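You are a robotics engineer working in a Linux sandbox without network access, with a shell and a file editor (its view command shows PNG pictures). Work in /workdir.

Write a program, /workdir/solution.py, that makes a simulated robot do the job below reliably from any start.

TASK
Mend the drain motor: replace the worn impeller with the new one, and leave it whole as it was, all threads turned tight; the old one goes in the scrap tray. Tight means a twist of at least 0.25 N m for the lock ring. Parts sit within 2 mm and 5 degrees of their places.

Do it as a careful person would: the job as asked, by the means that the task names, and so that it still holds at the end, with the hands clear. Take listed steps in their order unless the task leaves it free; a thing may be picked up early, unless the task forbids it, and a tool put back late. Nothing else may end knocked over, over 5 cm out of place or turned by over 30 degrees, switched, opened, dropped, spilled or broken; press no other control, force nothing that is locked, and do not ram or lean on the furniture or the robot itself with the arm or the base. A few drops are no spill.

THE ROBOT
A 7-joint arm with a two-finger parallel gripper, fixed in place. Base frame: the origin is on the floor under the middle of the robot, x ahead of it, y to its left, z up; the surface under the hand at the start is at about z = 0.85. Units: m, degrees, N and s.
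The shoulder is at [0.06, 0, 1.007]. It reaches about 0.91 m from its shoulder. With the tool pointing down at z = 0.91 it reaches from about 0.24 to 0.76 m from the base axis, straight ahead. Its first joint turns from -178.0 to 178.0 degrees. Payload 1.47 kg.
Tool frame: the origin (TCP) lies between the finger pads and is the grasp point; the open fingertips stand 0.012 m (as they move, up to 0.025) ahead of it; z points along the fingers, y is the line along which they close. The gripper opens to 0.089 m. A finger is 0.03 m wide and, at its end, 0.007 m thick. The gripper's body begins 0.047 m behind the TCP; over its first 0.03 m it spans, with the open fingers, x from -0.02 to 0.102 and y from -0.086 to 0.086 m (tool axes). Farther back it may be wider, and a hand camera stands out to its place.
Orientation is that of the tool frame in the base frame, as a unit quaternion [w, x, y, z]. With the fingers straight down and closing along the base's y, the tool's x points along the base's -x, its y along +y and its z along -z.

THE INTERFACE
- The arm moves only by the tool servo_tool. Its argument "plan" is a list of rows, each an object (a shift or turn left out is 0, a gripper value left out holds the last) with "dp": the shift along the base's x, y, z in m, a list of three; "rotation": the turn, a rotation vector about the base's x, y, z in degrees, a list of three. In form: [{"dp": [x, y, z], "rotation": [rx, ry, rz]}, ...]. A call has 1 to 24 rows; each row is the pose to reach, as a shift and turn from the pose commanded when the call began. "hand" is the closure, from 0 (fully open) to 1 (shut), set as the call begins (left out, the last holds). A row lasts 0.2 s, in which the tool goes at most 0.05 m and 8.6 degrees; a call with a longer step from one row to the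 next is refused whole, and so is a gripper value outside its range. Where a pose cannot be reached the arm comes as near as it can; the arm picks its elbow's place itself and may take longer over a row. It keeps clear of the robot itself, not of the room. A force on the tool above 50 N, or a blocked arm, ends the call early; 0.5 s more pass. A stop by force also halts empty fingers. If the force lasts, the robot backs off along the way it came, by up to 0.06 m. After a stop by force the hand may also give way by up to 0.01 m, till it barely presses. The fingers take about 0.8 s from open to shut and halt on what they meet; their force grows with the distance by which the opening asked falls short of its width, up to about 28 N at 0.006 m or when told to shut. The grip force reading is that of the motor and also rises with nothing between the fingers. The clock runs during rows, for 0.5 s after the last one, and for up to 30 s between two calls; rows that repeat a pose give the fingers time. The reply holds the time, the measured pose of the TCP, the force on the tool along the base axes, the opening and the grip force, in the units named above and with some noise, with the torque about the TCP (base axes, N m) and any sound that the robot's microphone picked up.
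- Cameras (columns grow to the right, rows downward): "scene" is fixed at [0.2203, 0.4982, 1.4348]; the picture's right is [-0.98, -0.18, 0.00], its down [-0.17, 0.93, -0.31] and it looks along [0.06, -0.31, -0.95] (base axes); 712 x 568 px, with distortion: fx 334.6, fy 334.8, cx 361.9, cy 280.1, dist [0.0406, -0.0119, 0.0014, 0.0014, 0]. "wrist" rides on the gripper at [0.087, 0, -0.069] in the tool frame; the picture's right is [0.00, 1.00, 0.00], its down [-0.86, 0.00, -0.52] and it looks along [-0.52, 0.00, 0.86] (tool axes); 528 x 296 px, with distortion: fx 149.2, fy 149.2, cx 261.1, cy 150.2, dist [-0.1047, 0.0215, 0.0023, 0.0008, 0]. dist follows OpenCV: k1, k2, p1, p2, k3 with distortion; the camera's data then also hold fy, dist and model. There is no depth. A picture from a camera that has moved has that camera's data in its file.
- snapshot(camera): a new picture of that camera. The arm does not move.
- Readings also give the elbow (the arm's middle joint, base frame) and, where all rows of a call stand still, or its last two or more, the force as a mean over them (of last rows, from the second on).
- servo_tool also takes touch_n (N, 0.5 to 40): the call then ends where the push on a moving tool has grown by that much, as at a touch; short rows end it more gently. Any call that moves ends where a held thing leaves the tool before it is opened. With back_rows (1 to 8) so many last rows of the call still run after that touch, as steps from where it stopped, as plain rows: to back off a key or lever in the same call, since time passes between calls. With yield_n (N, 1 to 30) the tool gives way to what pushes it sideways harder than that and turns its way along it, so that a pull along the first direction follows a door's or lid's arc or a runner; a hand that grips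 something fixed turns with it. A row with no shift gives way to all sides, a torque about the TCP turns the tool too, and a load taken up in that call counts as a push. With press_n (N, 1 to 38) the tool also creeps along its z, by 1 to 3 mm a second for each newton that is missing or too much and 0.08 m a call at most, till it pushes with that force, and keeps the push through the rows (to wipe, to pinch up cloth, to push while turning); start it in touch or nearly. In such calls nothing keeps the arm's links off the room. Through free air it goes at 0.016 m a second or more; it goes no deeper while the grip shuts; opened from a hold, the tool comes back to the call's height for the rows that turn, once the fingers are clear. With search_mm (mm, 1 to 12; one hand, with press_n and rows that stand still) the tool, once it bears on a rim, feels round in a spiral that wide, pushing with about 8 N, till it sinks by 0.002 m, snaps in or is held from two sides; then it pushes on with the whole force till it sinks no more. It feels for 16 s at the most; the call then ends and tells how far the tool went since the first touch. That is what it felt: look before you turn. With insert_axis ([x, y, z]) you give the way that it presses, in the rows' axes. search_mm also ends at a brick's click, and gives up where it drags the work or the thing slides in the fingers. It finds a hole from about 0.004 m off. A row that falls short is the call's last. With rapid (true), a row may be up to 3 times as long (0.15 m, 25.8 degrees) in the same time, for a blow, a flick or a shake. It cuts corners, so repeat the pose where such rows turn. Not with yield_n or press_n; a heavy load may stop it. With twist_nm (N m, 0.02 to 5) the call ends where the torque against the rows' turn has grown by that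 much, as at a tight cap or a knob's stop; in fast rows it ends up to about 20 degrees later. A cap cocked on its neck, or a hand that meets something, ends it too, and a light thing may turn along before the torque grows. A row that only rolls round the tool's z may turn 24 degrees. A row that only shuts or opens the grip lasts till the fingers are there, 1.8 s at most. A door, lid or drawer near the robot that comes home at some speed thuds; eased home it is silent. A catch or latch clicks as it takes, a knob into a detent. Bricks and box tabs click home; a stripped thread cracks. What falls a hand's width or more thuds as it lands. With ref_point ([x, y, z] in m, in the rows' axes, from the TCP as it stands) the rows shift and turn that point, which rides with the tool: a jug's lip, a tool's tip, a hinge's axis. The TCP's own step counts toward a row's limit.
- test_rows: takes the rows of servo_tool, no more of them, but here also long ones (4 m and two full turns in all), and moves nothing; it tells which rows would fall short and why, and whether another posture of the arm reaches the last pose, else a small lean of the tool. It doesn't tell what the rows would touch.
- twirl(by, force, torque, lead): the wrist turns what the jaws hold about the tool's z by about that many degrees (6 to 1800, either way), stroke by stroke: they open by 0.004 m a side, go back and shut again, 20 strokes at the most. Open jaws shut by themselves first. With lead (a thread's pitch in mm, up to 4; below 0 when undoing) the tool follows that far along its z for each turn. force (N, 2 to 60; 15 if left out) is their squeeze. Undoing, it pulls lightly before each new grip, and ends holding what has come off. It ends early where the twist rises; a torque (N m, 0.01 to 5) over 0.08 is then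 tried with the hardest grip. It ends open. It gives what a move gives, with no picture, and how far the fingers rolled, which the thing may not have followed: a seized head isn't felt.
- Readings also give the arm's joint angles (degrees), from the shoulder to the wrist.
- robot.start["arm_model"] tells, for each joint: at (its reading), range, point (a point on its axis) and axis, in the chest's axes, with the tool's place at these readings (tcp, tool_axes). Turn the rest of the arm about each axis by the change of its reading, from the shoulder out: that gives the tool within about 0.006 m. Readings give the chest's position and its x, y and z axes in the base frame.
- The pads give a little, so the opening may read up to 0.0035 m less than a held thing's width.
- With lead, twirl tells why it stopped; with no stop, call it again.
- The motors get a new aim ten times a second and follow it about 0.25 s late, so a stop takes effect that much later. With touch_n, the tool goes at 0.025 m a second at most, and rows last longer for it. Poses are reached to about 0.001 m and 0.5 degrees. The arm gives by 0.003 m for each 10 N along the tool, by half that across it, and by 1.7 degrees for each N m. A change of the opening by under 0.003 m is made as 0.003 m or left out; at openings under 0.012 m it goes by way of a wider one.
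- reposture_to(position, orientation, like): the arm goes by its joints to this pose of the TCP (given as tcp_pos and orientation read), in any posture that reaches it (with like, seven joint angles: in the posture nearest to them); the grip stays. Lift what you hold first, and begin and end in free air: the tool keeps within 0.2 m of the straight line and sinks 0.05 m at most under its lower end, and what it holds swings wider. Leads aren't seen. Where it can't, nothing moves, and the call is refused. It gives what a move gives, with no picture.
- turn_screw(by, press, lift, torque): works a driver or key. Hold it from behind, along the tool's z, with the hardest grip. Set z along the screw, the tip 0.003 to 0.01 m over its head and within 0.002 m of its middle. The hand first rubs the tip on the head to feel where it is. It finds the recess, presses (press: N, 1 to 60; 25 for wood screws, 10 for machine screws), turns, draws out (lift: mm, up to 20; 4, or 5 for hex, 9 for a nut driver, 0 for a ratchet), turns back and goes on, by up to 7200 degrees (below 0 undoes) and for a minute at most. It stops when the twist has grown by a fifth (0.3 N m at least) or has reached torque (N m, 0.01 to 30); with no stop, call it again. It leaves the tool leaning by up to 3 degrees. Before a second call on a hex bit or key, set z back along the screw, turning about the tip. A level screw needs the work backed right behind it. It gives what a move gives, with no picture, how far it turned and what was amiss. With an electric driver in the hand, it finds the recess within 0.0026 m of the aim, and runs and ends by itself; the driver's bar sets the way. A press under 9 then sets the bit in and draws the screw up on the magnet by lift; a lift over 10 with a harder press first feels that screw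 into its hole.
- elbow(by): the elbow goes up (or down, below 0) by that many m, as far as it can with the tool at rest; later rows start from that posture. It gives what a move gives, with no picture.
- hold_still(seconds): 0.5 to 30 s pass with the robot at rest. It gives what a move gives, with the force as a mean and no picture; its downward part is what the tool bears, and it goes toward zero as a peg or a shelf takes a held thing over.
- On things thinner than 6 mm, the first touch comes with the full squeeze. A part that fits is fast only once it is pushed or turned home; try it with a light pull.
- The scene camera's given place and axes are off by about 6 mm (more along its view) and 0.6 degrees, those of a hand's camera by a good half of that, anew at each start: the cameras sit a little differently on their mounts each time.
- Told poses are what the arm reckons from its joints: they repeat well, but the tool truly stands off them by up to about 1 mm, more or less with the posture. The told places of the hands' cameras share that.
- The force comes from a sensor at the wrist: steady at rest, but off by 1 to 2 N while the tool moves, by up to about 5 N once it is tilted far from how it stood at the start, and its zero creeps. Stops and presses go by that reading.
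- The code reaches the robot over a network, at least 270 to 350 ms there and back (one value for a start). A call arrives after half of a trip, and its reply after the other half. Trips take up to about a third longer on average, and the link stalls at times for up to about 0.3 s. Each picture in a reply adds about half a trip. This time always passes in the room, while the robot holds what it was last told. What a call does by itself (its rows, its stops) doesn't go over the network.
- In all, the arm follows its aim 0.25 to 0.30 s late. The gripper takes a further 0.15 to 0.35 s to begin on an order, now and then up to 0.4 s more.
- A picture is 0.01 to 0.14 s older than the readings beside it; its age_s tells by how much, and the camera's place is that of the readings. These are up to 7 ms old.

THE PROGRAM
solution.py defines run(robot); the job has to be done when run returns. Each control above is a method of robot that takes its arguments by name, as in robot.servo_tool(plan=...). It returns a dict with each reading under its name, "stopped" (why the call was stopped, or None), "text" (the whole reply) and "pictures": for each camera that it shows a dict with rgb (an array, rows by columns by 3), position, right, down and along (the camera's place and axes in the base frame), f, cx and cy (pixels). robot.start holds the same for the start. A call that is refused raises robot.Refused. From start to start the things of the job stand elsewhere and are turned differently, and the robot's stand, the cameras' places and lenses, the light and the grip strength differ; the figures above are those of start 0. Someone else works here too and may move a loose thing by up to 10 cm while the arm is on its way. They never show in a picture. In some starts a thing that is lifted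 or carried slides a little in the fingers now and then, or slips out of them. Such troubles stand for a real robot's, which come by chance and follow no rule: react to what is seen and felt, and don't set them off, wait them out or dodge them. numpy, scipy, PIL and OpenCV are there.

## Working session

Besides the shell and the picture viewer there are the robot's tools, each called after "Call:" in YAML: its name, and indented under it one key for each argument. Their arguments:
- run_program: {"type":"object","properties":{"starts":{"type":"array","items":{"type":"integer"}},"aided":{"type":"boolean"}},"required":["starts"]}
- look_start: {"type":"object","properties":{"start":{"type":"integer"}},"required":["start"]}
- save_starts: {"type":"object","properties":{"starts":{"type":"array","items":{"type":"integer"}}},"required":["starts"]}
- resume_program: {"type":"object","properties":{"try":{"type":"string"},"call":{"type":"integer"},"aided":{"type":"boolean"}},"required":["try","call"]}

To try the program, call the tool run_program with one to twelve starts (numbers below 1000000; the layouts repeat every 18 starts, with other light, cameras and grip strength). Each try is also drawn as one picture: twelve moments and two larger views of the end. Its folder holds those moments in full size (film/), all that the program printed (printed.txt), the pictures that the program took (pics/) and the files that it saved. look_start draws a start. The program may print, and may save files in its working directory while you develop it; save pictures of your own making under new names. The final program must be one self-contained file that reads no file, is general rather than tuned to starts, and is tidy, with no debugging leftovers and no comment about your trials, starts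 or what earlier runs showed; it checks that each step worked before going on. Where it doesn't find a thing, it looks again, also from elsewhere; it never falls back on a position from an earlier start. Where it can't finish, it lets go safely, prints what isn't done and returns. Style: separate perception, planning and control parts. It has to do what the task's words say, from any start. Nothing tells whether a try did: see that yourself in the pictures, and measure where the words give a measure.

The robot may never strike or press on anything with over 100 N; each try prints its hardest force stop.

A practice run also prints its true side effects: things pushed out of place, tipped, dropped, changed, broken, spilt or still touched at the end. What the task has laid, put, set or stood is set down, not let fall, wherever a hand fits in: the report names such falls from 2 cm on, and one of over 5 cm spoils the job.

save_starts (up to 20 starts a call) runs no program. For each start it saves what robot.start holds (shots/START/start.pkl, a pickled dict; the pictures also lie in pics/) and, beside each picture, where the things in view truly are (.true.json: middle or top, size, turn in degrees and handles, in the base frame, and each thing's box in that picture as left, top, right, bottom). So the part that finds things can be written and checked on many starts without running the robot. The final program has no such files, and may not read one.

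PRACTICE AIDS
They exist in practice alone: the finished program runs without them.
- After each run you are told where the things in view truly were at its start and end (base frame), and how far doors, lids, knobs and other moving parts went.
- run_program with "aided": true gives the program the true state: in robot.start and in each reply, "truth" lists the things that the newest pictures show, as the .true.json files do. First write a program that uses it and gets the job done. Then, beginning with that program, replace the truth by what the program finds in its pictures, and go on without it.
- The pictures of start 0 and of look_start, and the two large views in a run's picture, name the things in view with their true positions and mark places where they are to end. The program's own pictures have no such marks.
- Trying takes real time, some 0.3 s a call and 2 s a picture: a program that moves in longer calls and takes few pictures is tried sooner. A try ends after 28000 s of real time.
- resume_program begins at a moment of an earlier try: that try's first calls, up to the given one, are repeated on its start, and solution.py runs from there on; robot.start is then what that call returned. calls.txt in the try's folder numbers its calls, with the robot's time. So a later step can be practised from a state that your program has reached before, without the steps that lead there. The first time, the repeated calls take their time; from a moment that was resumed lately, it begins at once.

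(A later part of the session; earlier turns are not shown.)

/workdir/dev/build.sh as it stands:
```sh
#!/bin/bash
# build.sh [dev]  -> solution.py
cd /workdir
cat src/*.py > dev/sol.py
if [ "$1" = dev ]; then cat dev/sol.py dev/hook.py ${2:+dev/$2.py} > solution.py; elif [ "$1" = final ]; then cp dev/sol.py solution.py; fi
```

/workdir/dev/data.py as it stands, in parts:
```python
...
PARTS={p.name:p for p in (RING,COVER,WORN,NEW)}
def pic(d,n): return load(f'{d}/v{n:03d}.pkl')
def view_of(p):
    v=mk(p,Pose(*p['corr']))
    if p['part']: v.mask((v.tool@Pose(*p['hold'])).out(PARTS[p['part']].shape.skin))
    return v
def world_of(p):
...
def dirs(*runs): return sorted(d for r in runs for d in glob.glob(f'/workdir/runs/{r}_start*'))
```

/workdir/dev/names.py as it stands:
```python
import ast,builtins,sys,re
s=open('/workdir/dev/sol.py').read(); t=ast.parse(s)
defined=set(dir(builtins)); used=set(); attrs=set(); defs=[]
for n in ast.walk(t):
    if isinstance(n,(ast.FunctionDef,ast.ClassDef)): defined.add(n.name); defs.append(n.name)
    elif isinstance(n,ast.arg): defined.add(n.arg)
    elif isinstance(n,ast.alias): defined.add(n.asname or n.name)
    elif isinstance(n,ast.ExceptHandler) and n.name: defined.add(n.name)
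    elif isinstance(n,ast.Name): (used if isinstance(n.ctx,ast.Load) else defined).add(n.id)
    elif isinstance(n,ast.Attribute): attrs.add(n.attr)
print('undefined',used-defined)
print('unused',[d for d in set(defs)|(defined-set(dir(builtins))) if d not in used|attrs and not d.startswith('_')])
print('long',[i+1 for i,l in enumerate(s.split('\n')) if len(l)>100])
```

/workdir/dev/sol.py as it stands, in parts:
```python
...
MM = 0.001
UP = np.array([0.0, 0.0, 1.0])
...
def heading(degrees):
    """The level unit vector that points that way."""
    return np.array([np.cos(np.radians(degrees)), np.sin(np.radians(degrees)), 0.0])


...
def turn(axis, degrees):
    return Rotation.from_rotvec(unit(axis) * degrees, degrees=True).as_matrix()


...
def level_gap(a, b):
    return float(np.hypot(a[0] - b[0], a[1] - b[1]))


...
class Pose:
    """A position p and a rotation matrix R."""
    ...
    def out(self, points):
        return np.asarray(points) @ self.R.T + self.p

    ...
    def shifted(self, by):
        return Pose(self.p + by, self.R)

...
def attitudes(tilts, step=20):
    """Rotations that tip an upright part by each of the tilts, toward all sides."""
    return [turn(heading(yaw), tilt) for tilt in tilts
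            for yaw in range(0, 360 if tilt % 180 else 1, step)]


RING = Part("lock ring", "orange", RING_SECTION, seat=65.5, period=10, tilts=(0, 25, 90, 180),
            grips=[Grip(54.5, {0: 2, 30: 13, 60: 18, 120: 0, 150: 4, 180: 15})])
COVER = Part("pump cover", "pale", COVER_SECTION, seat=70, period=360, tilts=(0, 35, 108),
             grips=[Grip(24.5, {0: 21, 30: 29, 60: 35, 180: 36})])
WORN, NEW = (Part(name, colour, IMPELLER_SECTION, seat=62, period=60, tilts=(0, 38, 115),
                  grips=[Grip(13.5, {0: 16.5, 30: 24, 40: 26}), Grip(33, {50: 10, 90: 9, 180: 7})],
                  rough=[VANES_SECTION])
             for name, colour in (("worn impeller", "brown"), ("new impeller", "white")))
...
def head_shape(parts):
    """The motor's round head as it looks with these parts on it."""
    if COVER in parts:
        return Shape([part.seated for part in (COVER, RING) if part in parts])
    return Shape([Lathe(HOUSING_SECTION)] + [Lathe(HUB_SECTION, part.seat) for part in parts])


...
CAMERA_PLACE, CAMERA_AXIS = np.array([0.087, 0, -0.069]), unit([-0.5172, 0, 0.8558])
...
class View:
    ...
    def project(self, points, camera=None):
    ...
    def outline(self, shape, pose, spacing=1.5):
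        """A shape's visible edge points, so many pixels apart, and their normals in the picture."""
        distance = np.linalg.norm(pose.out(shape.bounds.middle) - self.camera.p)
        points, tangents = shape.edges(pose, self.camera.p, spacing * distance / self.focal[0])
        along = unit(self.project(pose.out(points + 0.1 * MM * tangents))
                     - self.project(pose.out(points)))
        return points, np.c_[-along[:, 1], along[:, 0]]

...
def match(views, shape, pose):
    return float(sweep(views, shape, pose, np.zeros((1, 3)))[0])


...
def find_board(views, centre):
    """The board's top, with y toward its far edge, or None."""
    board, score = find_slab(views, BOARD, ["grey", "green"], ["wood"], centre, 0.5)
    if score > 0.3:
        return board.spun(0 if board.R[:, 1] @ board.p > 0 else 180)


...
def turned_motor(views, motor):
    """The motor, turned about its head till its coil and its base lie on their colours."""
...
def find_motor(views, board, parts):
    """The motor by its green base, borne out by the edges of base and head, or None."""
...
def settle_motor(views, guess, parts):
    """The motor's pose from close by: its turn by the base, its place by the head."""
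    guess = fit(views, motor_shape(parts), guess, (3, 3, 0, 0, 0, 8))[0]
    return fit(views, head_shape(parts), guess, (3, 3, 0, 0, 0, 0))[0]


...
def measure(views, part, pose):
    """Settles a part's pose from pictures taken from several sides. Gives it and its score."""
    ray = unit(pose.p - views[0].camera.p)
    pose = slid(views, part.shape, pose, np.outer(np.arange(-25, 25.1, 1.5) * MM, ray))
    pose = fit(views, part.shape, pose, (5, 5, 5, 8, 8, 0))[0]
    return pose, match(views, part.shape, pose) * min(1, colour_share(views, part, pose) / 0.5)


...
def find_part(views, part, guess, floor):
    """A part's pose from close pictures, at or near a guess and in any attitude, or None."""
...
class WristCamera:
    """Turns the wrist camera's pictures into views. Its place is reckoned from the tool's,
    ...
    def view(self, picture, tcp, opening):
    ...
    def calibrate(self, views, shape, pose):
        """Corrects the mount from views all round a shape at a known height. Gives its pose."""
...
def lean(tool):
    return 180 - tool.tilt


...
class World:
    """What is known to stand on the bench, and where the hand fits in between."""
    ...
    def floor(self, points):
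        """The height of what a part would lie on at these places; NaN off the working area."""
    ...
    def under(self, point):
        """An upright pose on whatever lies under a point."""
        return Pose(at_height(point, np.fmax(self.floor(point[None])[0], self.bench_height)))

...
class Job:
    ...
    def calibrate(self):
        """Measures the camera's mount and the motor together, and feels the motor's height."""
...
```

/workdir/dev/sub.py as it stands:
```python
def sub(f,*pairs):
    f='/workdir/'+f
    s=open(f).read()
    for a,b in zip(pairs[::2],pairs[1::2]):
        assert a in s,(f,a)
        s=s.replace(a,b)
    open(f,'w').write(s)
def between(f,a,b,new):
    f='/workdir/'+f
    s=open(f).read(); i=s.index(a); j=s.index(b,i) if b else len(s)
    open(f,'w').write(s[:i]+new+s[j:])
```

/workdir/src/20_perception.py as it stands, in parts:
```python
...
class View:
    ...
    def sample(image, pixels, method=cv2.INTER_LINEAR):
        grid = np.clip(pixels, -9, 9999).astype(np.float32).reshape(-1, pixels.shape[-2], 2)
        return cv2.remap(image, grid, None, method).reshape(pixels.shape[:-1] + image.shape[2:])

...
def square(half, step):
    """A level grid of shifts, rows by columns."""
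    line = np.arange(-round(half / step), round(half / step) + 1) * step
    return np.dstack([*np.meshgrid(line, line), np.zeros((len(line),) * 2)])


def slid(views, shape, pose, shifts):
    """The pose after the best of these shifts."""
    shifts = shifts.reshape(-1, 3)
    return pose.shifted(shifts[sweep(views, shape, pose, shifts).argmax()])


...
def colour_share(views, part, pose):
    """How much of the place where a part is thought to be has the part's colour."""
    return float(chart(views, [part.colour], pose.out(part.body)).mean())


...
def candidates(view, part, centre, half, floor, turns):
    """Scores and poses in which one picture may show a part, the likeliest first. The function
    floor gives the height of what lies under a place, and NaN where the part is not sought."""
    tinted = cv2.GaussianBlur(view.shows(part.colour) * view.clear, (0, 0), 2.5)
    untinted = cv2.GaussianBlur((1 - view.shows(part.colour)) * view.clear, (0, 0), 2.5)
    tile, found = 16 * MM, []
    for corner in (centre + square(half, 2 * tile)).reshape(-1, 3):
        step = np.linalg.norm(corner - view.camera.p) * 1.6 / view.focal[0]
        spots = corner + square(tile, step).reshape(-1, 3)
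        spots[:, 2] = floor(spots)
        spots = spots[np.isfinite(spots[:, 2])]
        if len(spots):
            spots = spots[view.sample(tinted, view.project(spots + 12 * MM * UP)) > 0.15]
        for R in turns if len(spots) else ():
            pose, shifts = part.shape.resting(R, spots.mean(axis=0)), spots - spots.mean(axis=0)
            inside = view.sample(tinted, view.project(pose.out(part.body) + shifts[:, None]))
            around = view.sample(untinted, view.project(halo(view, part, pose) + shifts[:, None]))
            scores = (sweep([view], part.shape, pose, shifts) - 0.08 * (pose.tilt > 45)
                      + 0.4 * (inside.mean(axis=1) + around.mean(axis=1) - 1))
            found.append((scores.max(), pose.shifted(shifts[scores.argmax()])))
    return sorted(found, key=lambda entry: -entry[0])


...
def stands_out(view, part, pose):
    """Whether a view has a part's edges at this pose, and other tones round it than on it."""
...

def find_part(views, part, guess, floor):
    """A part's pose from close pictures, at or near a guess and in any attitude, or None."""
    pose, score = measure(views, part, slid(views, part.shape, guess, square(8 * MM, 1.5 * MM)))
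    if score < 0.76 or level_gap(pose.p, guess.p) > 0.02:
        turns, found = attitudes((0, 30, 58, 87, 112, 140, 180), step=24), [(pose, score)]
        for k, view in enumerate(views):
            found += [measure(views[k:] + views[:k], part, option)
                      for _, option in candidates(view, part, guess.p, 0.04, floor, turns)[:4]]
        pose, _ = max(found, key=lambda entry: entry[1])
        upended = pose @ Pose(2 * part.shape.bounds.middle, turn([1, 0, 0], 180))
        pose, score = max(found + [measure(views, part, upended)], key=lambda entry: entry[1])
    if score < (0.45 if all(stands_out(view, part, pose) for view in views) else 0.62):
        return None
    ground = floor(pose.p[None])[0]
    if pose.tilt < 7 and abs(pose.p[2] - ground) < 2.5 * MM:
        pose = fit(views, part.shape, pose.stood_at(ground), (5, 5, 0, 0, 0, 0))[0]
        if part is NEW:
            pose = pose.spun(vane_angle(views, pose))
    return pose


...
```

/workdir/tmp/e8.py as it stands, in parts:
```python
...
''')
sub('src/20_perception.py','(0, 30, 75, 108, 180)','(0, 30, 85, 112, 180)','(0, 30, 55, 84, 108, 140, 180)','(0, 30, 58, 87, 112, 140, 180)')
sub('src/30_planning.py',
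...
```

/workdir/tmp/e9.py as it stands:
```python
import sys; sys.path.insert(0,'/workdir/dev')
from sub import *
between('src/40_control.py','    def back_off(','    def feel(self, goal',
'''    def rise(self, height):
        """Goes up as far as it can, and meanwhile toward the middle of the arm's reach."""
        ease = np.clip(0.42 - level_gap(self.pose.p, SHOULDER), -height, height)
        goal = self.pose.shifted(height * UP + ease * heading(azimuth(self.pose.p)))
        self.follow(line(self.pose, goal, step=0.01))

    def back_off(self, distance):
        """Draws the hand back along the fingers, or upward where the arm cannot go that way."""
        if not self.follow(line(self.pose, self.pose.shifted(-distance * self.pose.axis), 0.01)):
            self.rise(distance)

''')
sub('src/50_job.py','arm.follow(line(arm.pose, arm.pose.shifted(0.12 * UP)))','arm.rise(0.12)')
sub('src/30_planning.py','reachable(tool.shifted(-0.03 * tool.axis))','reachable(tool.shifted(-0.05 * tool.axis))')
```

View /tmp/m.png

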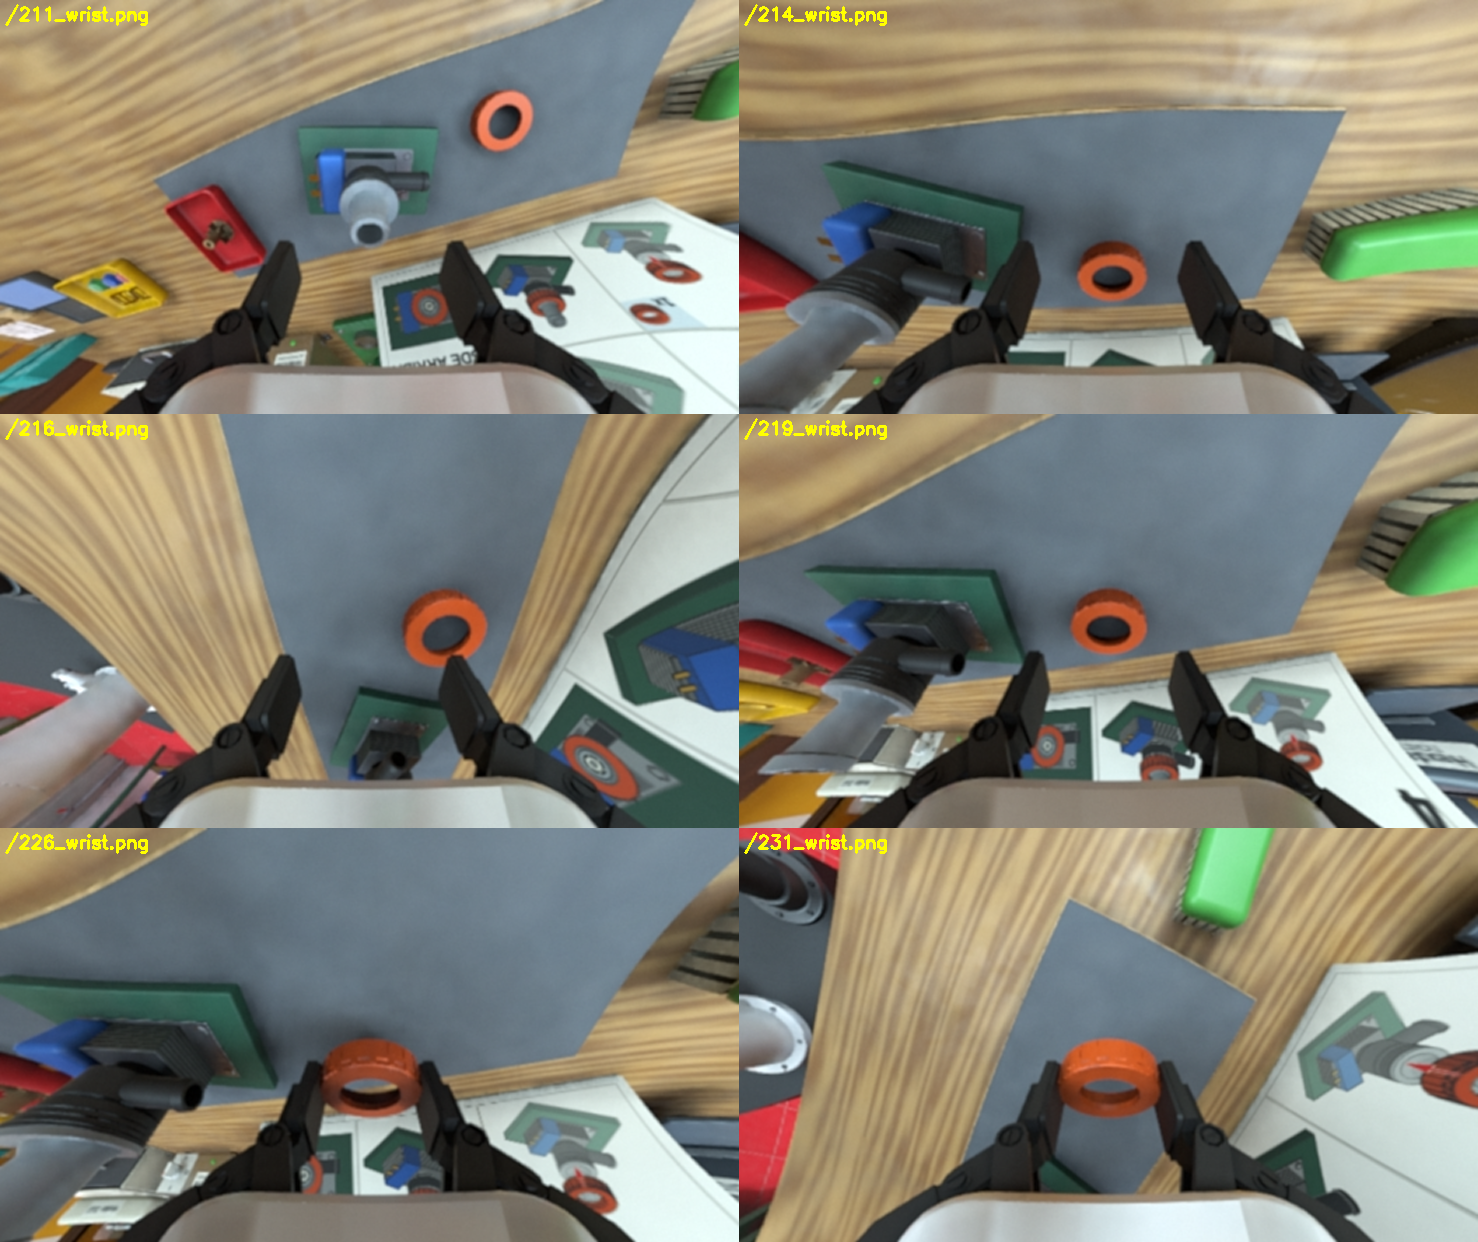

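```bash
cd /workdir && ls -t dev | head -60; cat dev/hook.py; cat runs/027_start204/pics/214_wrist.json; ls runs/027_start204/pics/*.png | xargs -n1 basename | tr '\n' ' '
```

```text
sol.py
src_backup_0340
moves.py
drops.py
tips2.py
tips.py
hook.py
fallback1.py
build.sh
names.py
data.py
lg.sh
sub.py
vis.py
e9.py
base.py
geo.py
e8.py
pp.sh
e7.py
e6.py
e5.py
e4.py
e3.py
e2.py
tools.py
e1.py


# ---- development hook (not part of the final program) ----
import pickle as _pk, traceback as _tb, time as _time
np.set_printoptions(precision=2, suppress=True, linewidth=170)
_T = {}
_N = [0]; _L = {}
class _Spy:
    def __init__(s, r): s.r = r; s.Refused = r.Refused; s.start = r.start; s.note(r.start)
    def note(s, rep):
        for t in rep.get('truth', []) or []:
            if isinstance(t, dict): _T[t['name']] = t
        return rep
    def __getattr__(s, n):
        f = getattr(s.r, n)
        def g(**k):
            rep = s.note(f(**k))
            for l in rep['text'].split('\n'):
                if l.startswith(('sound', 'heard')): print('   !', l[:100])
            if rep.get('stopped') and 'touch_n' not in k and 'twist_nm' not in k: print('   ! stop', n, rep['stopped'][:150])
            if 'out of reach' in rep['text']: print('   ! short', [l[:200] for l in rep['text'].split('\n') if 'out of reach' in l])
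            return rep
        return g
_pic = Arm.picture
def _picture(self):
    p = _pic(self); q = dict(p)
    q.update(tcp=self.reading['tcp_pos'], q=self.reading['orientation'], width=self.opening, truth=dict(_T), corr=(_J[0].camera.correction.p, _J[0].camera.correction.R),
             part=self.part and self.part.name, hold=self.part and (self.hold.p, self.hold.R))
    if self.part and self.part.name in _T:
        t = _T[self.part.name]; d = (self.measured.into(t['centre']) - self.hold.out(self.part.shape.bounds.middle)) / MM
        if np.abs(d).max() > 1.6 or t['tilt'] > 2: print('   true hold', self.part.name, d, t['tilt'], 'v', _N[0] + 1)
    for n, t in _T.items():
        if 'centre' in t and n in ('drain motor body', 'scrap tray', 'new impeller', 'worn impeller', 'pump cover', 'lock ring'):
            o = _L.get(n)
            if o is not None and level_gap(o, t['centre']) > 0.004 and not (self.part and self.part.name == n): print('   true moved', n, (np.array(t['centre']) - o) / MM, 'tilt', t['tilt'], 'v', _N[0] + 1)
            _L[n] = None if self.part and self.part.name == n else np.array(t['centre'])
    _N[0] += 1; _pk.dump(q, open(f'v{_N[0]:03d}.pkl', 'wb'))
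    return p
Arm.picture = _picture
_J = []
def _cmp(name, pose, mid):
    t = _T.get(name)
    if t and pose: return f"{name[:9]} {np.round((pose.out(mid) - t['centre']) / MM, 1)} tilt {pose.tilt:.0f}/{t['tilt']}"
    return f"{name[:9]} {pose and np.round(pose.p, 3)}"
def _wrap(name):
    f = getattr(Job, name)
    def g(self, *a, **k):
        try: return f(self, *a, **k)
        finally:
            w = self.world; tag = ''
            if w and name in ('calibrate', 'measure_motor'): tag = _cmp('drain motor body', w.motor, [0, 0, 0.04]) + f' yaw {bearing(w.motor.R[:, 0]):.1f} p {np.round(w.motor.p / MM, 2)}'
            if name == 'calibrate': c = self.camera.correction; tag += f' mount {c.p / MM} {Rotation.from_matrix(c.R).as_rotvec(degrees=True)}'
            if name == 'locate': tag = _cmp(a[0].name, w.loose.get(a[0]), a[0].shape.bounds.middle)
            print(f"[{self.arm.reading['time']:.0f}s v{_N[0]}] {name} {[getattr(x, 'name', '') for x in a]} {tag} j{np.round(self.arm.reading['joint angles']).astype(int).tolist()}")
    setattr(Job, name, g)
for _n in ('survey', 'calibrate', 'measure_motor', 'locate', 'take', 'let_go', 'recover', 'push_out'): _wrap(_n)
def _fw(name, show):
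    f = globals()[name]
    def g(*a, **k):
        r = f(*a, **k); print('  ', name, show(r, *a)); return r
    globals()[name] = g
def _sits(r, views, part, seat):
    shape = Shape([Lathe(HUB_SECTION)]) if part in (WORN, NEW) else part.shape
    seen = fit(views, shape, seat, (2, 2, 3, 3, 3, 0))[0]
    return f'{part.name} {r} {(seen.out(shape.bounds.middle) - seat.out(shape.bounds.middle)) / MM} {seen.tilt:.1f} {match(views, shape, seen):.2f}'
_fw('sits', _sits)
_fw('find_part', lambda r, views, part, *a: r and f'{part.name} score {measure(views, part, r)[1]:.2f}')
_tw = Arm.twist
def _twist(self, d, pitch, rate, **k):
    r = _tw(self, d, pitch, rate, **k)
    if pitch == 0: print('   tighten', self.torque, self.opening)
    return r
Arm.twist = _twist
_ffh = Arm.feel_for_hole
def _feel_for_hole(self):
    p = self.measured.p; _ffh(self); print('   search', (self.measured.p - p) / MM, self.reading['text'].split('\n')[-1][:200])
Arm.feel_for_hole = _feel_for_hole
def run(robot):
    j = Job(_Spy(robot)); _J[:] = [j]
    import io, contextlib
    buf = open('log.txt', 'w', buffering=1)
    with contextlib.redirect_stdout(buf):
        try: j.run()
        except Exception: print(_tb.format_exc())
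        print('cpu', _time.process_time())
    print(open('log.txt').read().split('\n')[-3][:200])
{"position": [0.2075, 0.4184, 0.9937], "right": [-0.65, 0.7599, -0.001], "down": [0.6518, 0.5582, 0.5134], "along": [0.3907, 0.333, -0.8582], "f": 149.2, "cx": 261.1, "cy": 150.2, "fy": 149.2, "dist": [-0.1047, 0.0215, 0.0023, 0.0008, 0], "model": "radial", "age_s": 0.026}000_scene.png 000_wrist.png 002_wrist.png 005_wrist.png 007_wrist.png 010_wrist.png 012_wrist.png 015_wrist.png 019_wrist.png 026_wrist.png 028_wrist.png 034_wrist.png 036_wrist.png 039_wrist.png 041_wrist.png 045_wrist.png 098_wrist.png 108_wrist.png 110_wrist.png 114_wrist.png 121_wrist.png 128_wrist.png 132_wrist.png 135_wrist.png 138_wrist.png 145_wrist.png 147_wrist.png 156_wrist.png 158_wrist.png 161_wrist.png 163_wrist.png 166_wrist.png 173_wrist.png 183_wrist.png 185_wrist.png 187_wrist.png 190_wrist.png 193_wrist.png 199_wrist.png 209_wrist.png 211_wrist.png 214_wrist.png 216_wrist.png 219_wrist.png 226_wrist.png 231_wrist.png 236_wrist.png 242_wrist.png 247_wrist.png 253_wrist.png 258_wrist.png 263_wrist.png 269_wrist.png 
```

```bash
cd /workdir && cat > dev/replay.py <<'EOF'
import sys, json, glob, cv2, numpy as np
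sys.path.insert(0, '/workdir/dev')
from sol import *
np.set_printoptions(precision=3, suppress=True, linewidth=170)
def load(run, n, cam, opening=0.08):
    f = f'/workdir/runs/{run}/pics/{n:03d}_wrist'
    p = json.load(open(f + '.json')); p['rgb'] = cv2.imread(f + '.png')[..., ::-1].copy()
    axes = np.c_[p['right'], p['down'], p['along']]
    u, _, vt = np.linalg.svd(axes); axes = u @ vt
    p['right'], p['down'], p['along'] = axes.T
    R = axes @ cam.nominal.R.T
    return cam.view(p, np.array(p['position']) - R @ CAMERA_PLACE, opening)
def numbers(run): return [int(f[-13:-10]) for f in sorted(glob.glob(f'/workdir/runs/{run}/pics/*_wrist.png'))]
def setup(run, xy):
    cam = WristCamera(); ns = numbers(run)
    views = [load(run, n, cam, 0.089) for n in ns[1:7]]
    board = find_board(views, np.array([xy[0], xy[1], 0.861]))
    parts = [WORN, COVER, RING]
    motor = find_motor(views[:1], board, parts)
    for _ in range(2): motor = cam.calibrate(views, head_shape(parts), motor)
    board = find_board(views, board.p)
    w = World(board, settle_motor(views, turned_motor(views, motor), parts))
    return cam, w
def draw(view, shape, pose, z=5, half=45):
    c = view.project(pose.out(shape.bounds.middle)).astype(int)
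    im = cv2.copyMakeBorder(view.rgb.astype(np.uint8), half, half, half, half, 0)[c[1]:c[1] + 2 * half, c[0]:c[0] + 2 * half]
    im = cv2.resize(im, None, fx=z, fy=z, interpolation=cv2.INTER_CUBIC)[..., ::-1].copy()
    pts, _ = view.outline(shape, pose)
    for p in (view.project(pose.out(pts)) - c + half + 0.5) * z: cv2.circle(im, tuple(p.astype(int)), 1, (0, 255, 0), -1)
    return im
EOF
cat > /tmp/r.py <<'EOF'
import sys; sys.path.insert(0,'/workdir/dev')
from replay import *
run='027_start204'
cam,w=setup(run,(0.38,0.38)); print(w.motor.p, w.board.p, cam.correction.p)
views=[load(run,n,cam) for n in (214,216)]
true=Pose([0.292,0.5,0.861])
print('true-ish', measure(views,RING,true)[0].p, measure(views,RING,true)[0].tilt, measure(views,RING,true)[1])
ims=[]
for g in (true, true.shifted([0.003,0.002,0]),true.shifted([-0.03,0.0,0]),true.shifted([0.0,0.03,0])):
    p=find_part(views,RING,g,w.floor); print(p.p,p.tilt,measure(views,RING,p)[1], match(views,RING.shape,p))
    ims.append(np.vstack([draw(v,RING.shape,p,4) for v in views]))
cv2.imwrite('/tmp/m.png',np.hstack(ims))
for n in (98,108,219,226,231): v=load(run,n,cam); print(n, v.tool.p, v.tool.axis, lean(v.tool))
EOF
python /tmp/r.py
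```

```text
[0.381 0.379 0.861] [0.38  0.396 0.861] [-0.003  0.002  0.002]
true-ish [0.299 0.504 0.854] 9.279751960779572 0.06392523332735085
[0.316 0.513 0.862] 35.457002781953165 0.6817825434555423 0.7018424926807111
[0.311 0.512 0.861] 0.0 0.9074181023042183 0.9040968930341594
[0.315 0.514 0.861] 33.54999342147481 0.7087461476858604 0.7124277008162473
[0.315 0.514 0.861] 33.46070238529403 0.712953845062953 0.7111853398828869
98 [0.381 0.379 1.039] [-0.001 -0.    -1.   ] 0.06990529540956913
108 [0.381 0.379 1.013] [ 0.006 -0.001 -1.   ] 0.3260479288402962
219 [0.295 0.505 0.937] [ 0.231  0.087 -0.969] 14.272130596825122
226 [0.307 0.509 0.916] [ 0.231  0.088 -0.969] 14.296935214910349
231 [0.255 0.521 0.948] [-0.324  0.12  -0.938] 20.24624191008624
```

View /tmp/m.png

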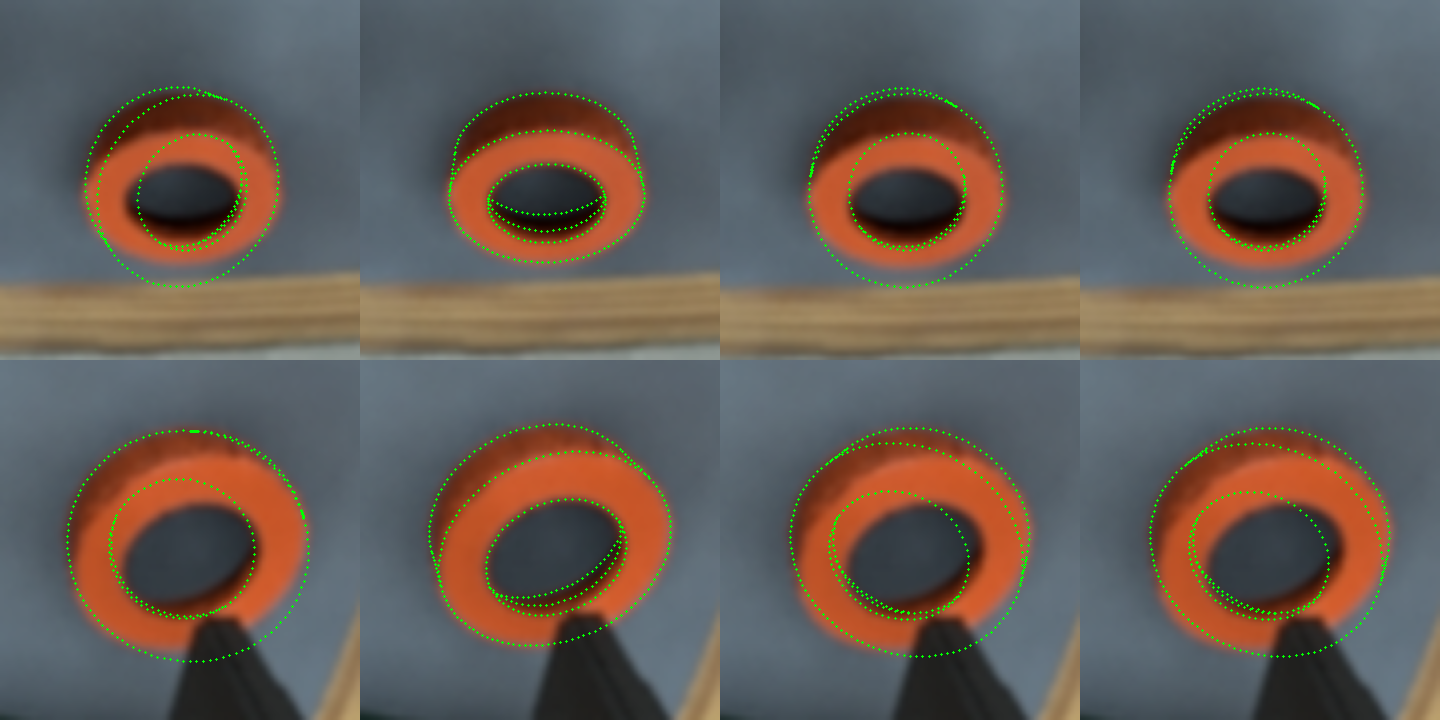

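```bash
cd /workdir && cat dev/data.py; cat dev/e9.py | head -60; ls runs | sed 's/_.*//' | uniq -c | tr '\n' ' '; ls runs/*/log.txt | wc -l; grep -h "locate" runs/026_start4/log.txt | cut -c1-150
```

```text
import sys,glob,re,os; sys.path.insert(0,'/workdir/dev')
from vis import *
PARTS={p.name:p for p in (RING,COVER,WORN,NEW)}
def pic(d,n): return load(f'{d}/v{n:03d}.pkl')
def view_of(p):
    v=mk(p,Pose(*p['corr']))
    if p['part']: v.mask((v.tool@Pose(*p['hold'])).out(PARTS[p['part']].shape.skin))
    return v
def world_of(p):
    T=p['truth']; b=T['drain motor board']; m=T['drain motor body']
    board=Pose([*b['centre'][:2],0.861],turn(UP,b['yaw']))
    if board.R[:,1]@board.p<0: board=Pose(board.p,board.R@turn(UP,180))
    w=World(board,Pose([*m['centre'][:2],0.861],turn(UP,m['yaw'])))
    if 'scrap tray' in T: t=T['scrap tray']; w.tray=Pose([*t['centre'][:2],0.861],turn(UP,t['yaw']))
    w.mounted=[]
    for n,q in PARTS.items():
        t=T.get(n)
        if t is None:
            if q is WORN: w.mounted.append(q)
            continue
        if p['part']==n: continue
        if level_gap(t['centre'],m['centre'])<0.004: w.mounted.append(q)
        else: w.loose[q]=Pose(np.array(t['centre'])-q.shape.bounds.middle)
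    return w
def dirs(*runs): return sorted(d for r in runs for d in glob.glob(f'/workdir/runs/{r}_start*'))
def hd(y): return np.array([np.cos(np.radians(y)),np.sin(np.radians(y))])
def run(robot):
    a = Arm(robot)
    m = np.array(a.truth['lock ring']['centre'])[:2]
    az=np.degrees(np.arctan2(m[1],m[0]-0.06)); Y=az-55
    P=np.array([0.06+0.45*np.cos(np.radians(az)),0.45*np.sin(np.radians(az)),1.1])
    rep=a.note(robot.reposture_to(position=P.tolist(),orientation=quat_of(down_R(Y)),like=[az,5,0,90,0,85,az-Y-180])); a.sync()
    a.snap('survey')
    def views(name,c,z,L):
        for k,(dy,dz,off) in enumerate(L):
            p=c+off*hd(Y+dy)
            a.move([*p,max(z+dz,0.995)],down_R(Y+dy)); a.move([*p,z+dz],hold=1); a.snap(f'{name}{k}')
            a.move([*p,max(z+dz,0.995)])
    L=[(40,0.02,0),(0,0.03,0.06),(-60,0.02,0),(0,-0.01,0)]
    views('cal',m,0.975,L)
    def C(n): return np.array(a.truth[n]['centre'])[:2]
    views('new',C('new impeller'),0.90,[(40,0.03,0),(0,0.05,0.06),(-50,0.03,0),(0,0.02,0)])
    a.move([*m,1.0],down_R(Y)); a.grip(0.07); a.move([*m,0.9495]); a.grip(0)
    for k in range(3):
        rep=a.note(robot.twirl(by=-1400, force=28, torque=1.0, lead=-3)); a.sync()
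        if 'come off' in rep['text']: break
    a.move(a.p+[0,0,0.05],step=0.02); a.snap('ringheld'); a.move(R=down_R(Y))
    s1=m-0.16*hd(45)+0.07*hd(135); s2=m-0.16*hd(45)-0.02*hd(135)
    a.move([*s1,a.p[2]]); a.move([*s1,0.882]); a.snap('ringheld2'); brief(a.move([*s1,0.86],step=0.002,touch_n=3),'ring down'); a.grip(0.075); a.move(a.p+[0,0,0.03])
    views('ring',C('lock ring'),0.88,[(40,0.02,0),(0,0.03,0.06),(-50,0.02,0)])
    a.move([*m,1.02],down_R(Y)); views('covon',m,0.975,L[:3])
    a.move([*m,1.0],down_R(Y)); a.grip(0.045); a.move([*m,0.978],hold=1); a.grip(0); a.move([*m,1.02],step=0.02); a.snap('covheld')
    a.move([*s2,a.p[2]]); a.move([*s2,0.905]); a.snap('covheld2'); brief(a.move([*s2,0.88],step=0.002,touch_n=3),'cover down'); a.grip(0.075); a.move(a.p+[0,0,0.03])
    views('cov',C('pump cover'),0.90,[(40,0.02,0),(0,0.03,0.06),(-50,0.02,0)])
    views('wornon',m,0.955,L[:3])
    a.move([*m,1.0],down_R(Y)); a.grip(0.035); a.move([*m,0.965],hold=1); a.grip(0); a.snap('worngrip'); a.move([*m,1.0],step=0.02); a.snap('wornheld')
    t=np.array(a.truth['scrap']['top'])[:2]
    a.move([*t,1.0]); a.move([*t,0.915]); brief(a.move([*t,0.89],step=0.002,touch_n=3),'worn down'); a.grip(0.035); a.move(a.p+[0,0,0.03]); a.grip(0.089); a.snap('worntray')
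    a.move([*t,1.0]); views('shaft',m,0.94,L[:3])
    tr(a,'new impeller','worn impeller','pump cover','lock ring','drain motor body')
    if a.truth['new impeller']['tilt']>5: return
    n=C('new impeller')
    a.move([*n,1.0],down_R(Y)); a.grip(0.035); a.move([*n,0.903],hold=1); a.grip(0); a.snap('newgrip'); a.move([*n,1.0]); a.move([*m,1.0]); a.snap('newheld'); tr(a,'new impeller')
    for dx,dy in [(0,0),(0.8,0),(1.6,0),(-0.8,0),(-1.6,0),(0,0.8),(0,1.6),(0,-0.8),(0,-1.6)]:
        p=m+np.array([dx,dy])/1000
        a.move([*p,0.987],down_R(Y),hold=2); brief(a.move([*p,0.96],step=0.002,touch_n=4),f'try {dx} {dy}')
        a.move([a.p[0],a.p[1],0.987])
    p=m+[0.0025,0]
    a.move([*p,0.987],down_R(Y),hold=2); brief(a.move([*p,0.96],step=0.002,touch_n=3),f'off')
    rep=a.note(robot.servo_tool(plan=[{'dp':[0,0,0]}]*4,press_n=8,search_mm=4)); short(rep); a.sync(); a.snap('newin'); tr(a,'new impeller','drain motor body')
    brief(a.move(a.p+[0,0,0.002],hold=2)); brief(a.grip(0.035))
      1 002       1 003       1 004       1 005       1 006       1 007       1 008       1 009       1 010       1 011       3 012       2 013       6 014       2 015       1 016       1 017       8 018       6 019       6 020       2 021       6 022       3 023       5 024       5 025       3 026       6 027 50
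[72s v13] locate ['new impeller'] new impel [-0.2  0.2  1.3] tilt 1/0 j[27, 5, -12, 119, 1, 56, -66]
[334s v32] locate ['worn impeller'] worn impe [ 0.4 -0.1  1. ] tilt 0/0 j[31, 25, -8, 89, 4, 66, -82]
[346s v34] locate ['new impeller'] new impel [-0.   0.2  1.4] tilt 1/0 j[26, 2, -10, 120, 0, 57, -155]
[440s v49] locate ['pump cover'] pump cove [0.5 0.5 0.8] tilt 0/0 j[35, -36, 9, 155, 6, 61, -70]
[488s v55] locate ['lock ring'] lock ring [-0.3  0.9  1. ] tilt 0/0 j[51, 12, 13, 110, -3, 59, -63]
[671s v61] locate ['worn impeller'] worn impe [0.8 0.  1. ] tilt 0/0 j[6, 27, 23, 88, -11, 67, -148]
```

```bash
cd /workdir && cat > dev/bench.py <<'EOF'
from data import *
import multiprocessing as mp, time, collections, pickle
cv2.setNumThreads(1)
def cases():
    out=[]
    for d in dirs(*[f'{k:03d}' for k in range(17,60)]):
        if not os.path.exists(d+'/log.txt'): continue
        for l in open(d+'/log.txt'):
            m=re.match(r"\[\d+s v(\d+)\] locate \['([a-z ]+)'\] .{9} \[.*\] tilt",l)
            if m: out.append((d,int(m[1]),m[2]))
    return out
def one(a):
    k,(d,n,name),r=a
    part=PARTS[name]; ps=[pic(d,n-1),pic(d,n)]; t=ps[1]['truth'][name]
    try: w=world_of(ps[1])
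    except KeyError: return None
    views=[view_of(p) for p in ps]
    rng=np.random.default_rng(k*7+int(r*1000))
    g=w.under(np.array(t['centre'])+r*heading(rng.uniform(0,360)))
    t0=time.process_time(); pose=find_part(views,part,g,w.floor); t0=time.process_time()-t0
    if pose is None: return name,t['tilt']>5,'none',f'{d[-12:]} v{n} r{r} truetilt {t["tilt"]}',t0
    e=(pose.out(part.shape.bounds.middle)-t['centre'])/MM
    ok=np.linalg.norm(e)<4 and abs(pose.tilt-t['tilt'])<(3.5 if t['tilt']<1 else 9)
    return name,t['tilt']>5,'ok' if ok else 'wrong',f'{d[-12:]} v{n} r{r} e {e.round(1)} tilt {pose.tilt:.0f}/{t["tilt"]} s {measure(views,part,pose)[1]:.2f}',t0
if __name__=='__main__':
    cs=cases(); step=int(sys.argv[1]); rs=[float(x) for x in sys.argv[2:]]
    jobs=[(k,c,rs[(k//step)%len(rs)]) for k,c in enumerate(cs) if k%step==0]
    print(len(cs),len(jobs))
    C=collections.Counter(); T=[]
    with mp.Pool(2) as P:
        for r in P.imap(one,jobs):
            if r:
                C[r[:3]]+=1; T.append(r[4])
                if r[2]!='ok': print(r[0],r[2],r[3],flush=True)
    for k in sorted(C): print(k,C[k])
    print('cpu',np.mean(T),max(T))
EOF
cd dev && time timeout 570 python bench.py 3 0.014 0.022 0.03
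```

```text
359 120
lock ring wrong /018_start11 v48 r0.014 e [ 0.3 -2.2  0.3] tilt 9/0 s 0.90
new impeller none /018_start12 v36 r0.022 truetilt 0
new impeller wrong /018_start12 v46 r0.03 e [-3.1  5.8 12. ] tilt 6/0 s 0.65
new impeller none /018_start13 v9 r0.014 truetilt 0
lock ring wrong /019_start20 v52 r0.03 e [ 0.3 -0.4 -0.5] tilt 32/0 s 0.65
lock ring wrong /019_start21 v46 r0.022 e [ 0.9 -0.5  0.6] tilt 31/0 s 0.66
lock ring wrong s/020_start6 v70 r0.014 e [-0.4  0.5  1. ] tilt 32/0 s 0.65
new impeller none s/020_start7 v36 r0.03 truetilt 0
worn impeller none s/022_start1 v63 r0.03 truetilt 35
pump cover none s/022_start1 v85 r0.022 truetilt 0
pump cover none s/022_start2 v65 r0.014 truetilt 38
lock ring wrong s/022_start3 v55 r0.022 e [ 1.3  0.3 -4.1] tilt 24/0 s 0.63
lock ring wrong s/022_start5 v18 r0.03 e [ 0.8 -0.  -0.3] tilt 38/0 s 0.69
worn impeller none s/022_start5 v72 r0.014 truetilt 80
worn impeller none s/022_start5 v90 r0.022 truetilt 80
lock ring wrong s/023_start1 v79 r0.022 e [-0.9  0.7 -0.5] tilt 36/0 s 0.58
lock ring wrong s/023_start5 v79 r0.03 e [ 0.  -0.1  0.2] tilt 32/0 s 0.67
lock ring wrong s/023_start9 v79 r0.022 e [ 0.7 -0.9  0.8] tilt 29/0 s 0.58
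lock ring wrong /026_start15 v57 r0.022 e [-0.2 -1.3 -2.5] tilt 150/0 s 0.52
lock ring wrong s/026_start8 v44 r0.03 e [ 1.3  0.2 -2.8] tilt 28/0 s 0.71
('lock ring', False, 'ok') 5
('lock ring', False, 'wrong') 11
('lock ring', True, 'ok') 6
('new impeller', False, 'none') 3
('new impeller', False, 'ok') 35
('new impeller', False, 'wrong') 1
('new impeller', True, 'ok') 15
('pump cover', False, 'none') 1
('pump cover', False, 'ok') 9
('pump cover', True, 'none') 1
('pump cover', True, 'ok') 3
('worn impeller', False, 'ok') 26
('worn impeller', True, 'none') 3
('worn impeller', True, 'ok') 1
cpu 4.155555087191667 8.720378237000006
real	4m22.880s
user	8m34.958s
sys	0m0.986s
```

```bash
cd /workdir && cat > /tmp/t.py <<'EOF'
import sys; sys.path.insert(0,'/workdir/dev')
from sub import *
sub('src/20_perception.py',
'''            spots = spots[view.sample(tinted, view.project(spots + 12 * MM * UP)) > 0.15]
''','''            tints = view.sample(tinted, view.project(spots[:, None] + part.body + 4 * MM * UP))
            spots = spots[tints.mean(axis=1) > 0.15]
''')
between('src/20_perception.py','def find_part(','    if score < (0.45','''def borne(part, pose, floor):
    """Whether a part with this pose neither sinks into what is under it nor floats over it."""
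    skin = pose.out(part.shape.skin)
    gaps = skin[:, 2].min() - floor(skin)
    return not ((gaps < -7 * MM).all() or (gaps > 8 * MM).all())


def find_part(views, part, guess, floor):
    """A part's pose from close pictures, at or near a guess and in any attitude, or None."""
    def merit(entry):
        return entry[1] - 0.2 * (not borne(part, entry[0], floor))

    found = [measure(views, part, slid(views, part.shape, guess, square(8 * MM, 1.5 * MM)))]
    if merit(found[0]) < 0.76 or level_gap(found[0][0].p, guess.p) > 0.006:
        turns = attitudes((0, 30, 58, 87, 112, 140, 180), step=24)
        for k, view in enumerate(views):
            found += [measure(views[k:] + views[:k], part, option)
                      for _, option in candidates(view, part, guess.p, 0.04, floor, turns)[:4]]
        pose, middle = max(found, key=merit)[0], part.shape.bounds.middle
        upended = pose @ Pose(2 * middle, turn([1, 0, 0], 180))
        found += [measure(views, part, other) for other in (upended, Pose(pose.out(middle) - middle))]
    pose, score = max(found, key=merit)[0], max(map(merit, found))
''')
EOF
python /tmp/t.py && dev/build.sh && python dev/names.py; cd dev && time timeout 575 python bench.py 3 0.014 0.022 0.03
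```

```text
undefined set()
unused []
long [725]
359 120
new impeller none /018_start12 v36 r0.022 truetilt 0
new impeller none /018_start12 v46 r0.03 truetilt 0
new impeller none /018_start13 v9 r0.014 truetilt 0
new impeller none s/020_start7 v36 r0.03 truetilt 0
worn impeller none s/022_start1 v63 r0.03 truetilt 35
pump cover none s/022_start1 v85 r0.022 truetilt 0
pump cover none s/022_start2 v65 r0.014 truetilt 38
worn impeller none s/022_start5 v72 r0.014 truetilt 80
worn impeller none s/022_start5 v90 r0.022 truetilt 80
('lock ring', False, 'ok') 16
('lock ring', True, 'ok') 6
('new impeller', False, 'none') 4
('new impeller', False, 'ok') 35
('new impeller', True, 'ok') 15
('pump cover', False, 'none') 1
('pump cover', False, 'ok') 9
('pump cover', True, 'none') 1
('pump cover', True, 'ok') 3
('worn impeller', False, 'ok') 26
('worn impeller', True, 'none') 3
('worn impeller', True, 'ok') 1
cpu 5.7784715393166675 13.277960206000017
real	6m0.026s
user	11m35.488s
sys	0m14.392s
```

```bash
cd /workdir/dev && cat > /tmp/r.py <<'EOF'
import sys; sys.path.insert(0,'/workdir/dev')
from data import *
from replay import draw
ims=[]
for d,n,name in [('018_start12',36,'new impeller'),('018_start12',46,'new impeller'),('018_start13',9,'new impeller'),('020_start7',36,'new impeller'),('022_start1',63,'worn impeller'),('022_start1',85,'pump cover'),('022_start2',65,'pump cover'),('022_start5',72,'worn impeller')]:
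    d='/workdir/runs/'+d; part=PARTS[name]; ps=[pic(d,n-1),pic(d,n)]; t=ps[1]['truth'][name]; w=world_of(ps[1]); views=[view_of(p) for p in ps]
    pose=Pose(np.array(t['centre'])-part.shape.bounds.middle)
    m=measure(views,part,pose)
    r=find_part(views,part,pose,w.floor)
    print(d[-12:],n,t['centre'],t['tilt'],'measure',round(m[1],2),'match',round(match(views,part.shape,m[0]),2),'share',round(colour_share(views,part,m[0]),2),[stands_out(v,part,m[0]) for v in views], 'found' if r else None,[l.strip()[:90] for l in open(d+'/log.txt') if f' v{n}] locate' in l])
    ims.append(np.vstack([draw(v,part.shape,m[0],2,45) for v in views]))
cv2.imwrite('/tmp/m.png',np.hstack(ims))
EOF
python /tmp/r.py
```

```text
/018_start12 36 [0.514, 0.166, 0.876] 0 measure 0.27 match 0.27 share 0.5 [np.True_, False] None ["[345s v36] locate ['new impeller'] new impel [-110.8  372.5   -1. ] tilt 48/0 j[47, 30, 16"]
/018_start12 46 [0.514, 0.166, 0.876] 0 measure 0.63 match 0.63 share 0.99 [False, np.True_] found ["[414s v46] locate ['new impeller'] new impel [-32.4 299.6 -12.2] tilt 109/0 j[28, 14, 9, 8"]Traceback (most recent call last):
  File "/tmp/r.py", line 11, in <module>
    ims.append(np.vstack([draw(v,part.shape,m[0],2,45) for v in views]))
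                          ~~~~^^^^^^^^^^^^^^^^^^^^^^^^
  File "/workdir/dev/replay.py", line 27, in draw
    im = cv2.resize(im, None, fx=z, fy=z, interpolation=cv2.INTER_CUBIC)[..., ::-1].copy()
         ~~~~~~~~~~^^^^^^^^^^^^^^^^^^^^^^^^^^^^^^^^^^^^^^^^^^^^^^^^^^^^^
cv2.error: OpenCV(4.12.0) /io/opencv/modules/imgproc/src/resize.cpp:4208: error: (-215:Assertion failed) !ssize.empty() in function 'resize'
```

View /tmp/m.png

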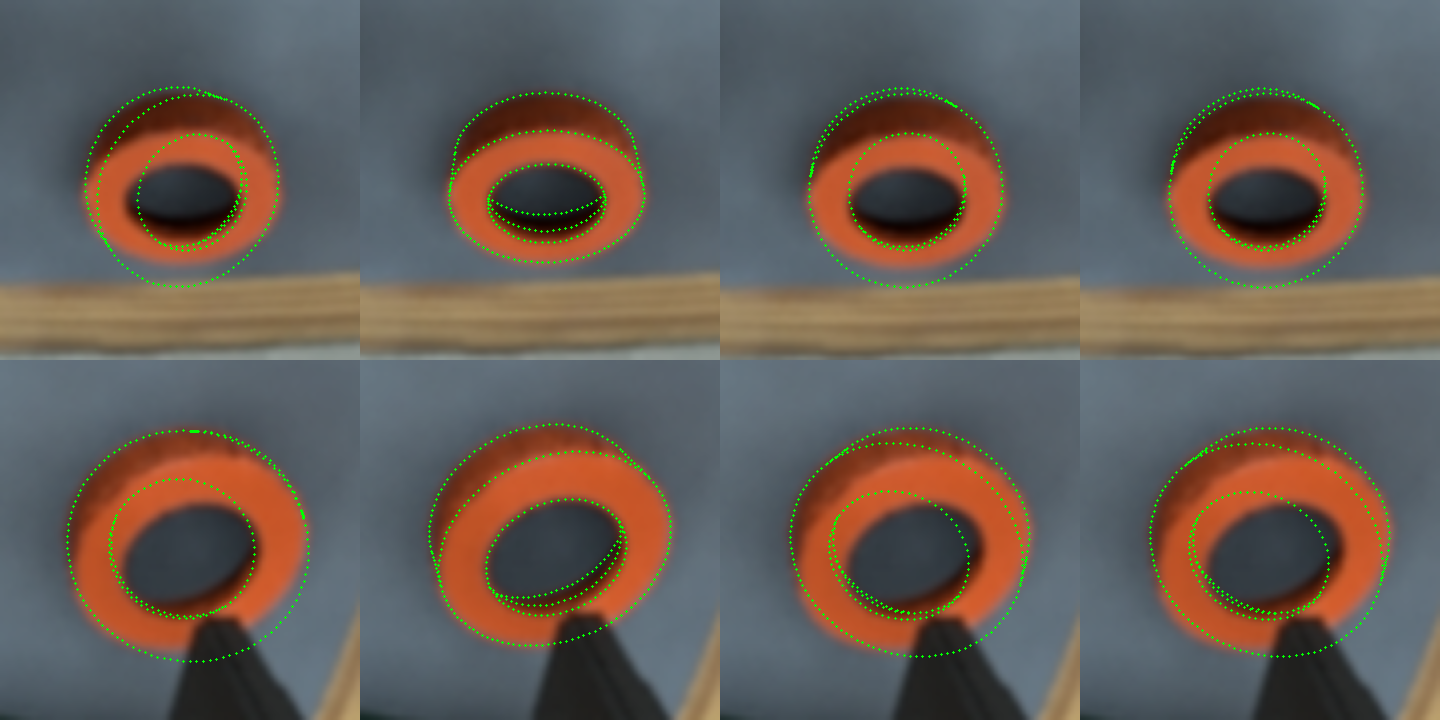

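```bash
cd /workdir/dev && sed -i "s/    ims.append(np.vstack(\[draw(v,part.shape,m\[0\],2,45) for v in views\]))/    try: ims.append(np.vstack([cv2.resize(draw(v,part.shape,pose,3,45),(270,270)) for v in views]))\n    except Exception: print('   out of view')/; s/\[('018_start12',36,'new impeller'),('018_start12',46,'new impeller'),/[/" /tmp/r.py && python /tmp/r.py
```

```text
/018_start13 9 [0.633, 0.357, 0.876] 0 measure 0.0 match 0.0 share 0.0 [False, False] None ["[51s v9] locate ['new impeller'] new impel [-292.9  382.2  -12. ] tilt 109/0 j[50, 16, -1,"]
s/020_start7 36 [0.361, 0.393, 0.888] 0 measure 0.58 match 0.58 share 0.59 [np.True_, np.False_] None ["[382s v36] locate ['new impeller'] new impel [ 0.7 -0.6  1.1] tilt 1/0 j[60, 9, -6, 103, 1"]
s/022_start1 63 [0.495, 0.19, 0.883] 35 measure 0.2 match 0.2 share 0.65 [False, False] None ["[634s v63] locate ['worn impeller'] worn impe [0.1 0.8 0.3] tilt 35/35 j[30, 3, -7, 119, 1"]
s/022_start1 85 [0.185, -0.112, 0.067] 0 measure -0.0 match -0.01 share 0.0 [False, False] None ["[822s v85] locate ['pump cover'] pump cove [-168.4  304.6  811.3] tilt 35/0 j[60, -63, 32,"]
s/022_start2 65 [0.265, 0.422, 0.962] 38 measure 0.09 match 0.09 share 0.75 [False, False] found ["[617s v65] locate ['pump cover'] pump cove [-0.5  0.2  0.3] tilt 38/38 j[61, -2, 3, 110, 0"]
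s/022_start5 72 [0.432, 0.368, 0.879] 80 measure 0.0 match 0.0 share 0.0 [False, False] None ["[660s v72] locate ['worn impeller'] worn impe [-209.1  280.5  -36.5] tilt 102/80 j[74, 48,"]
```

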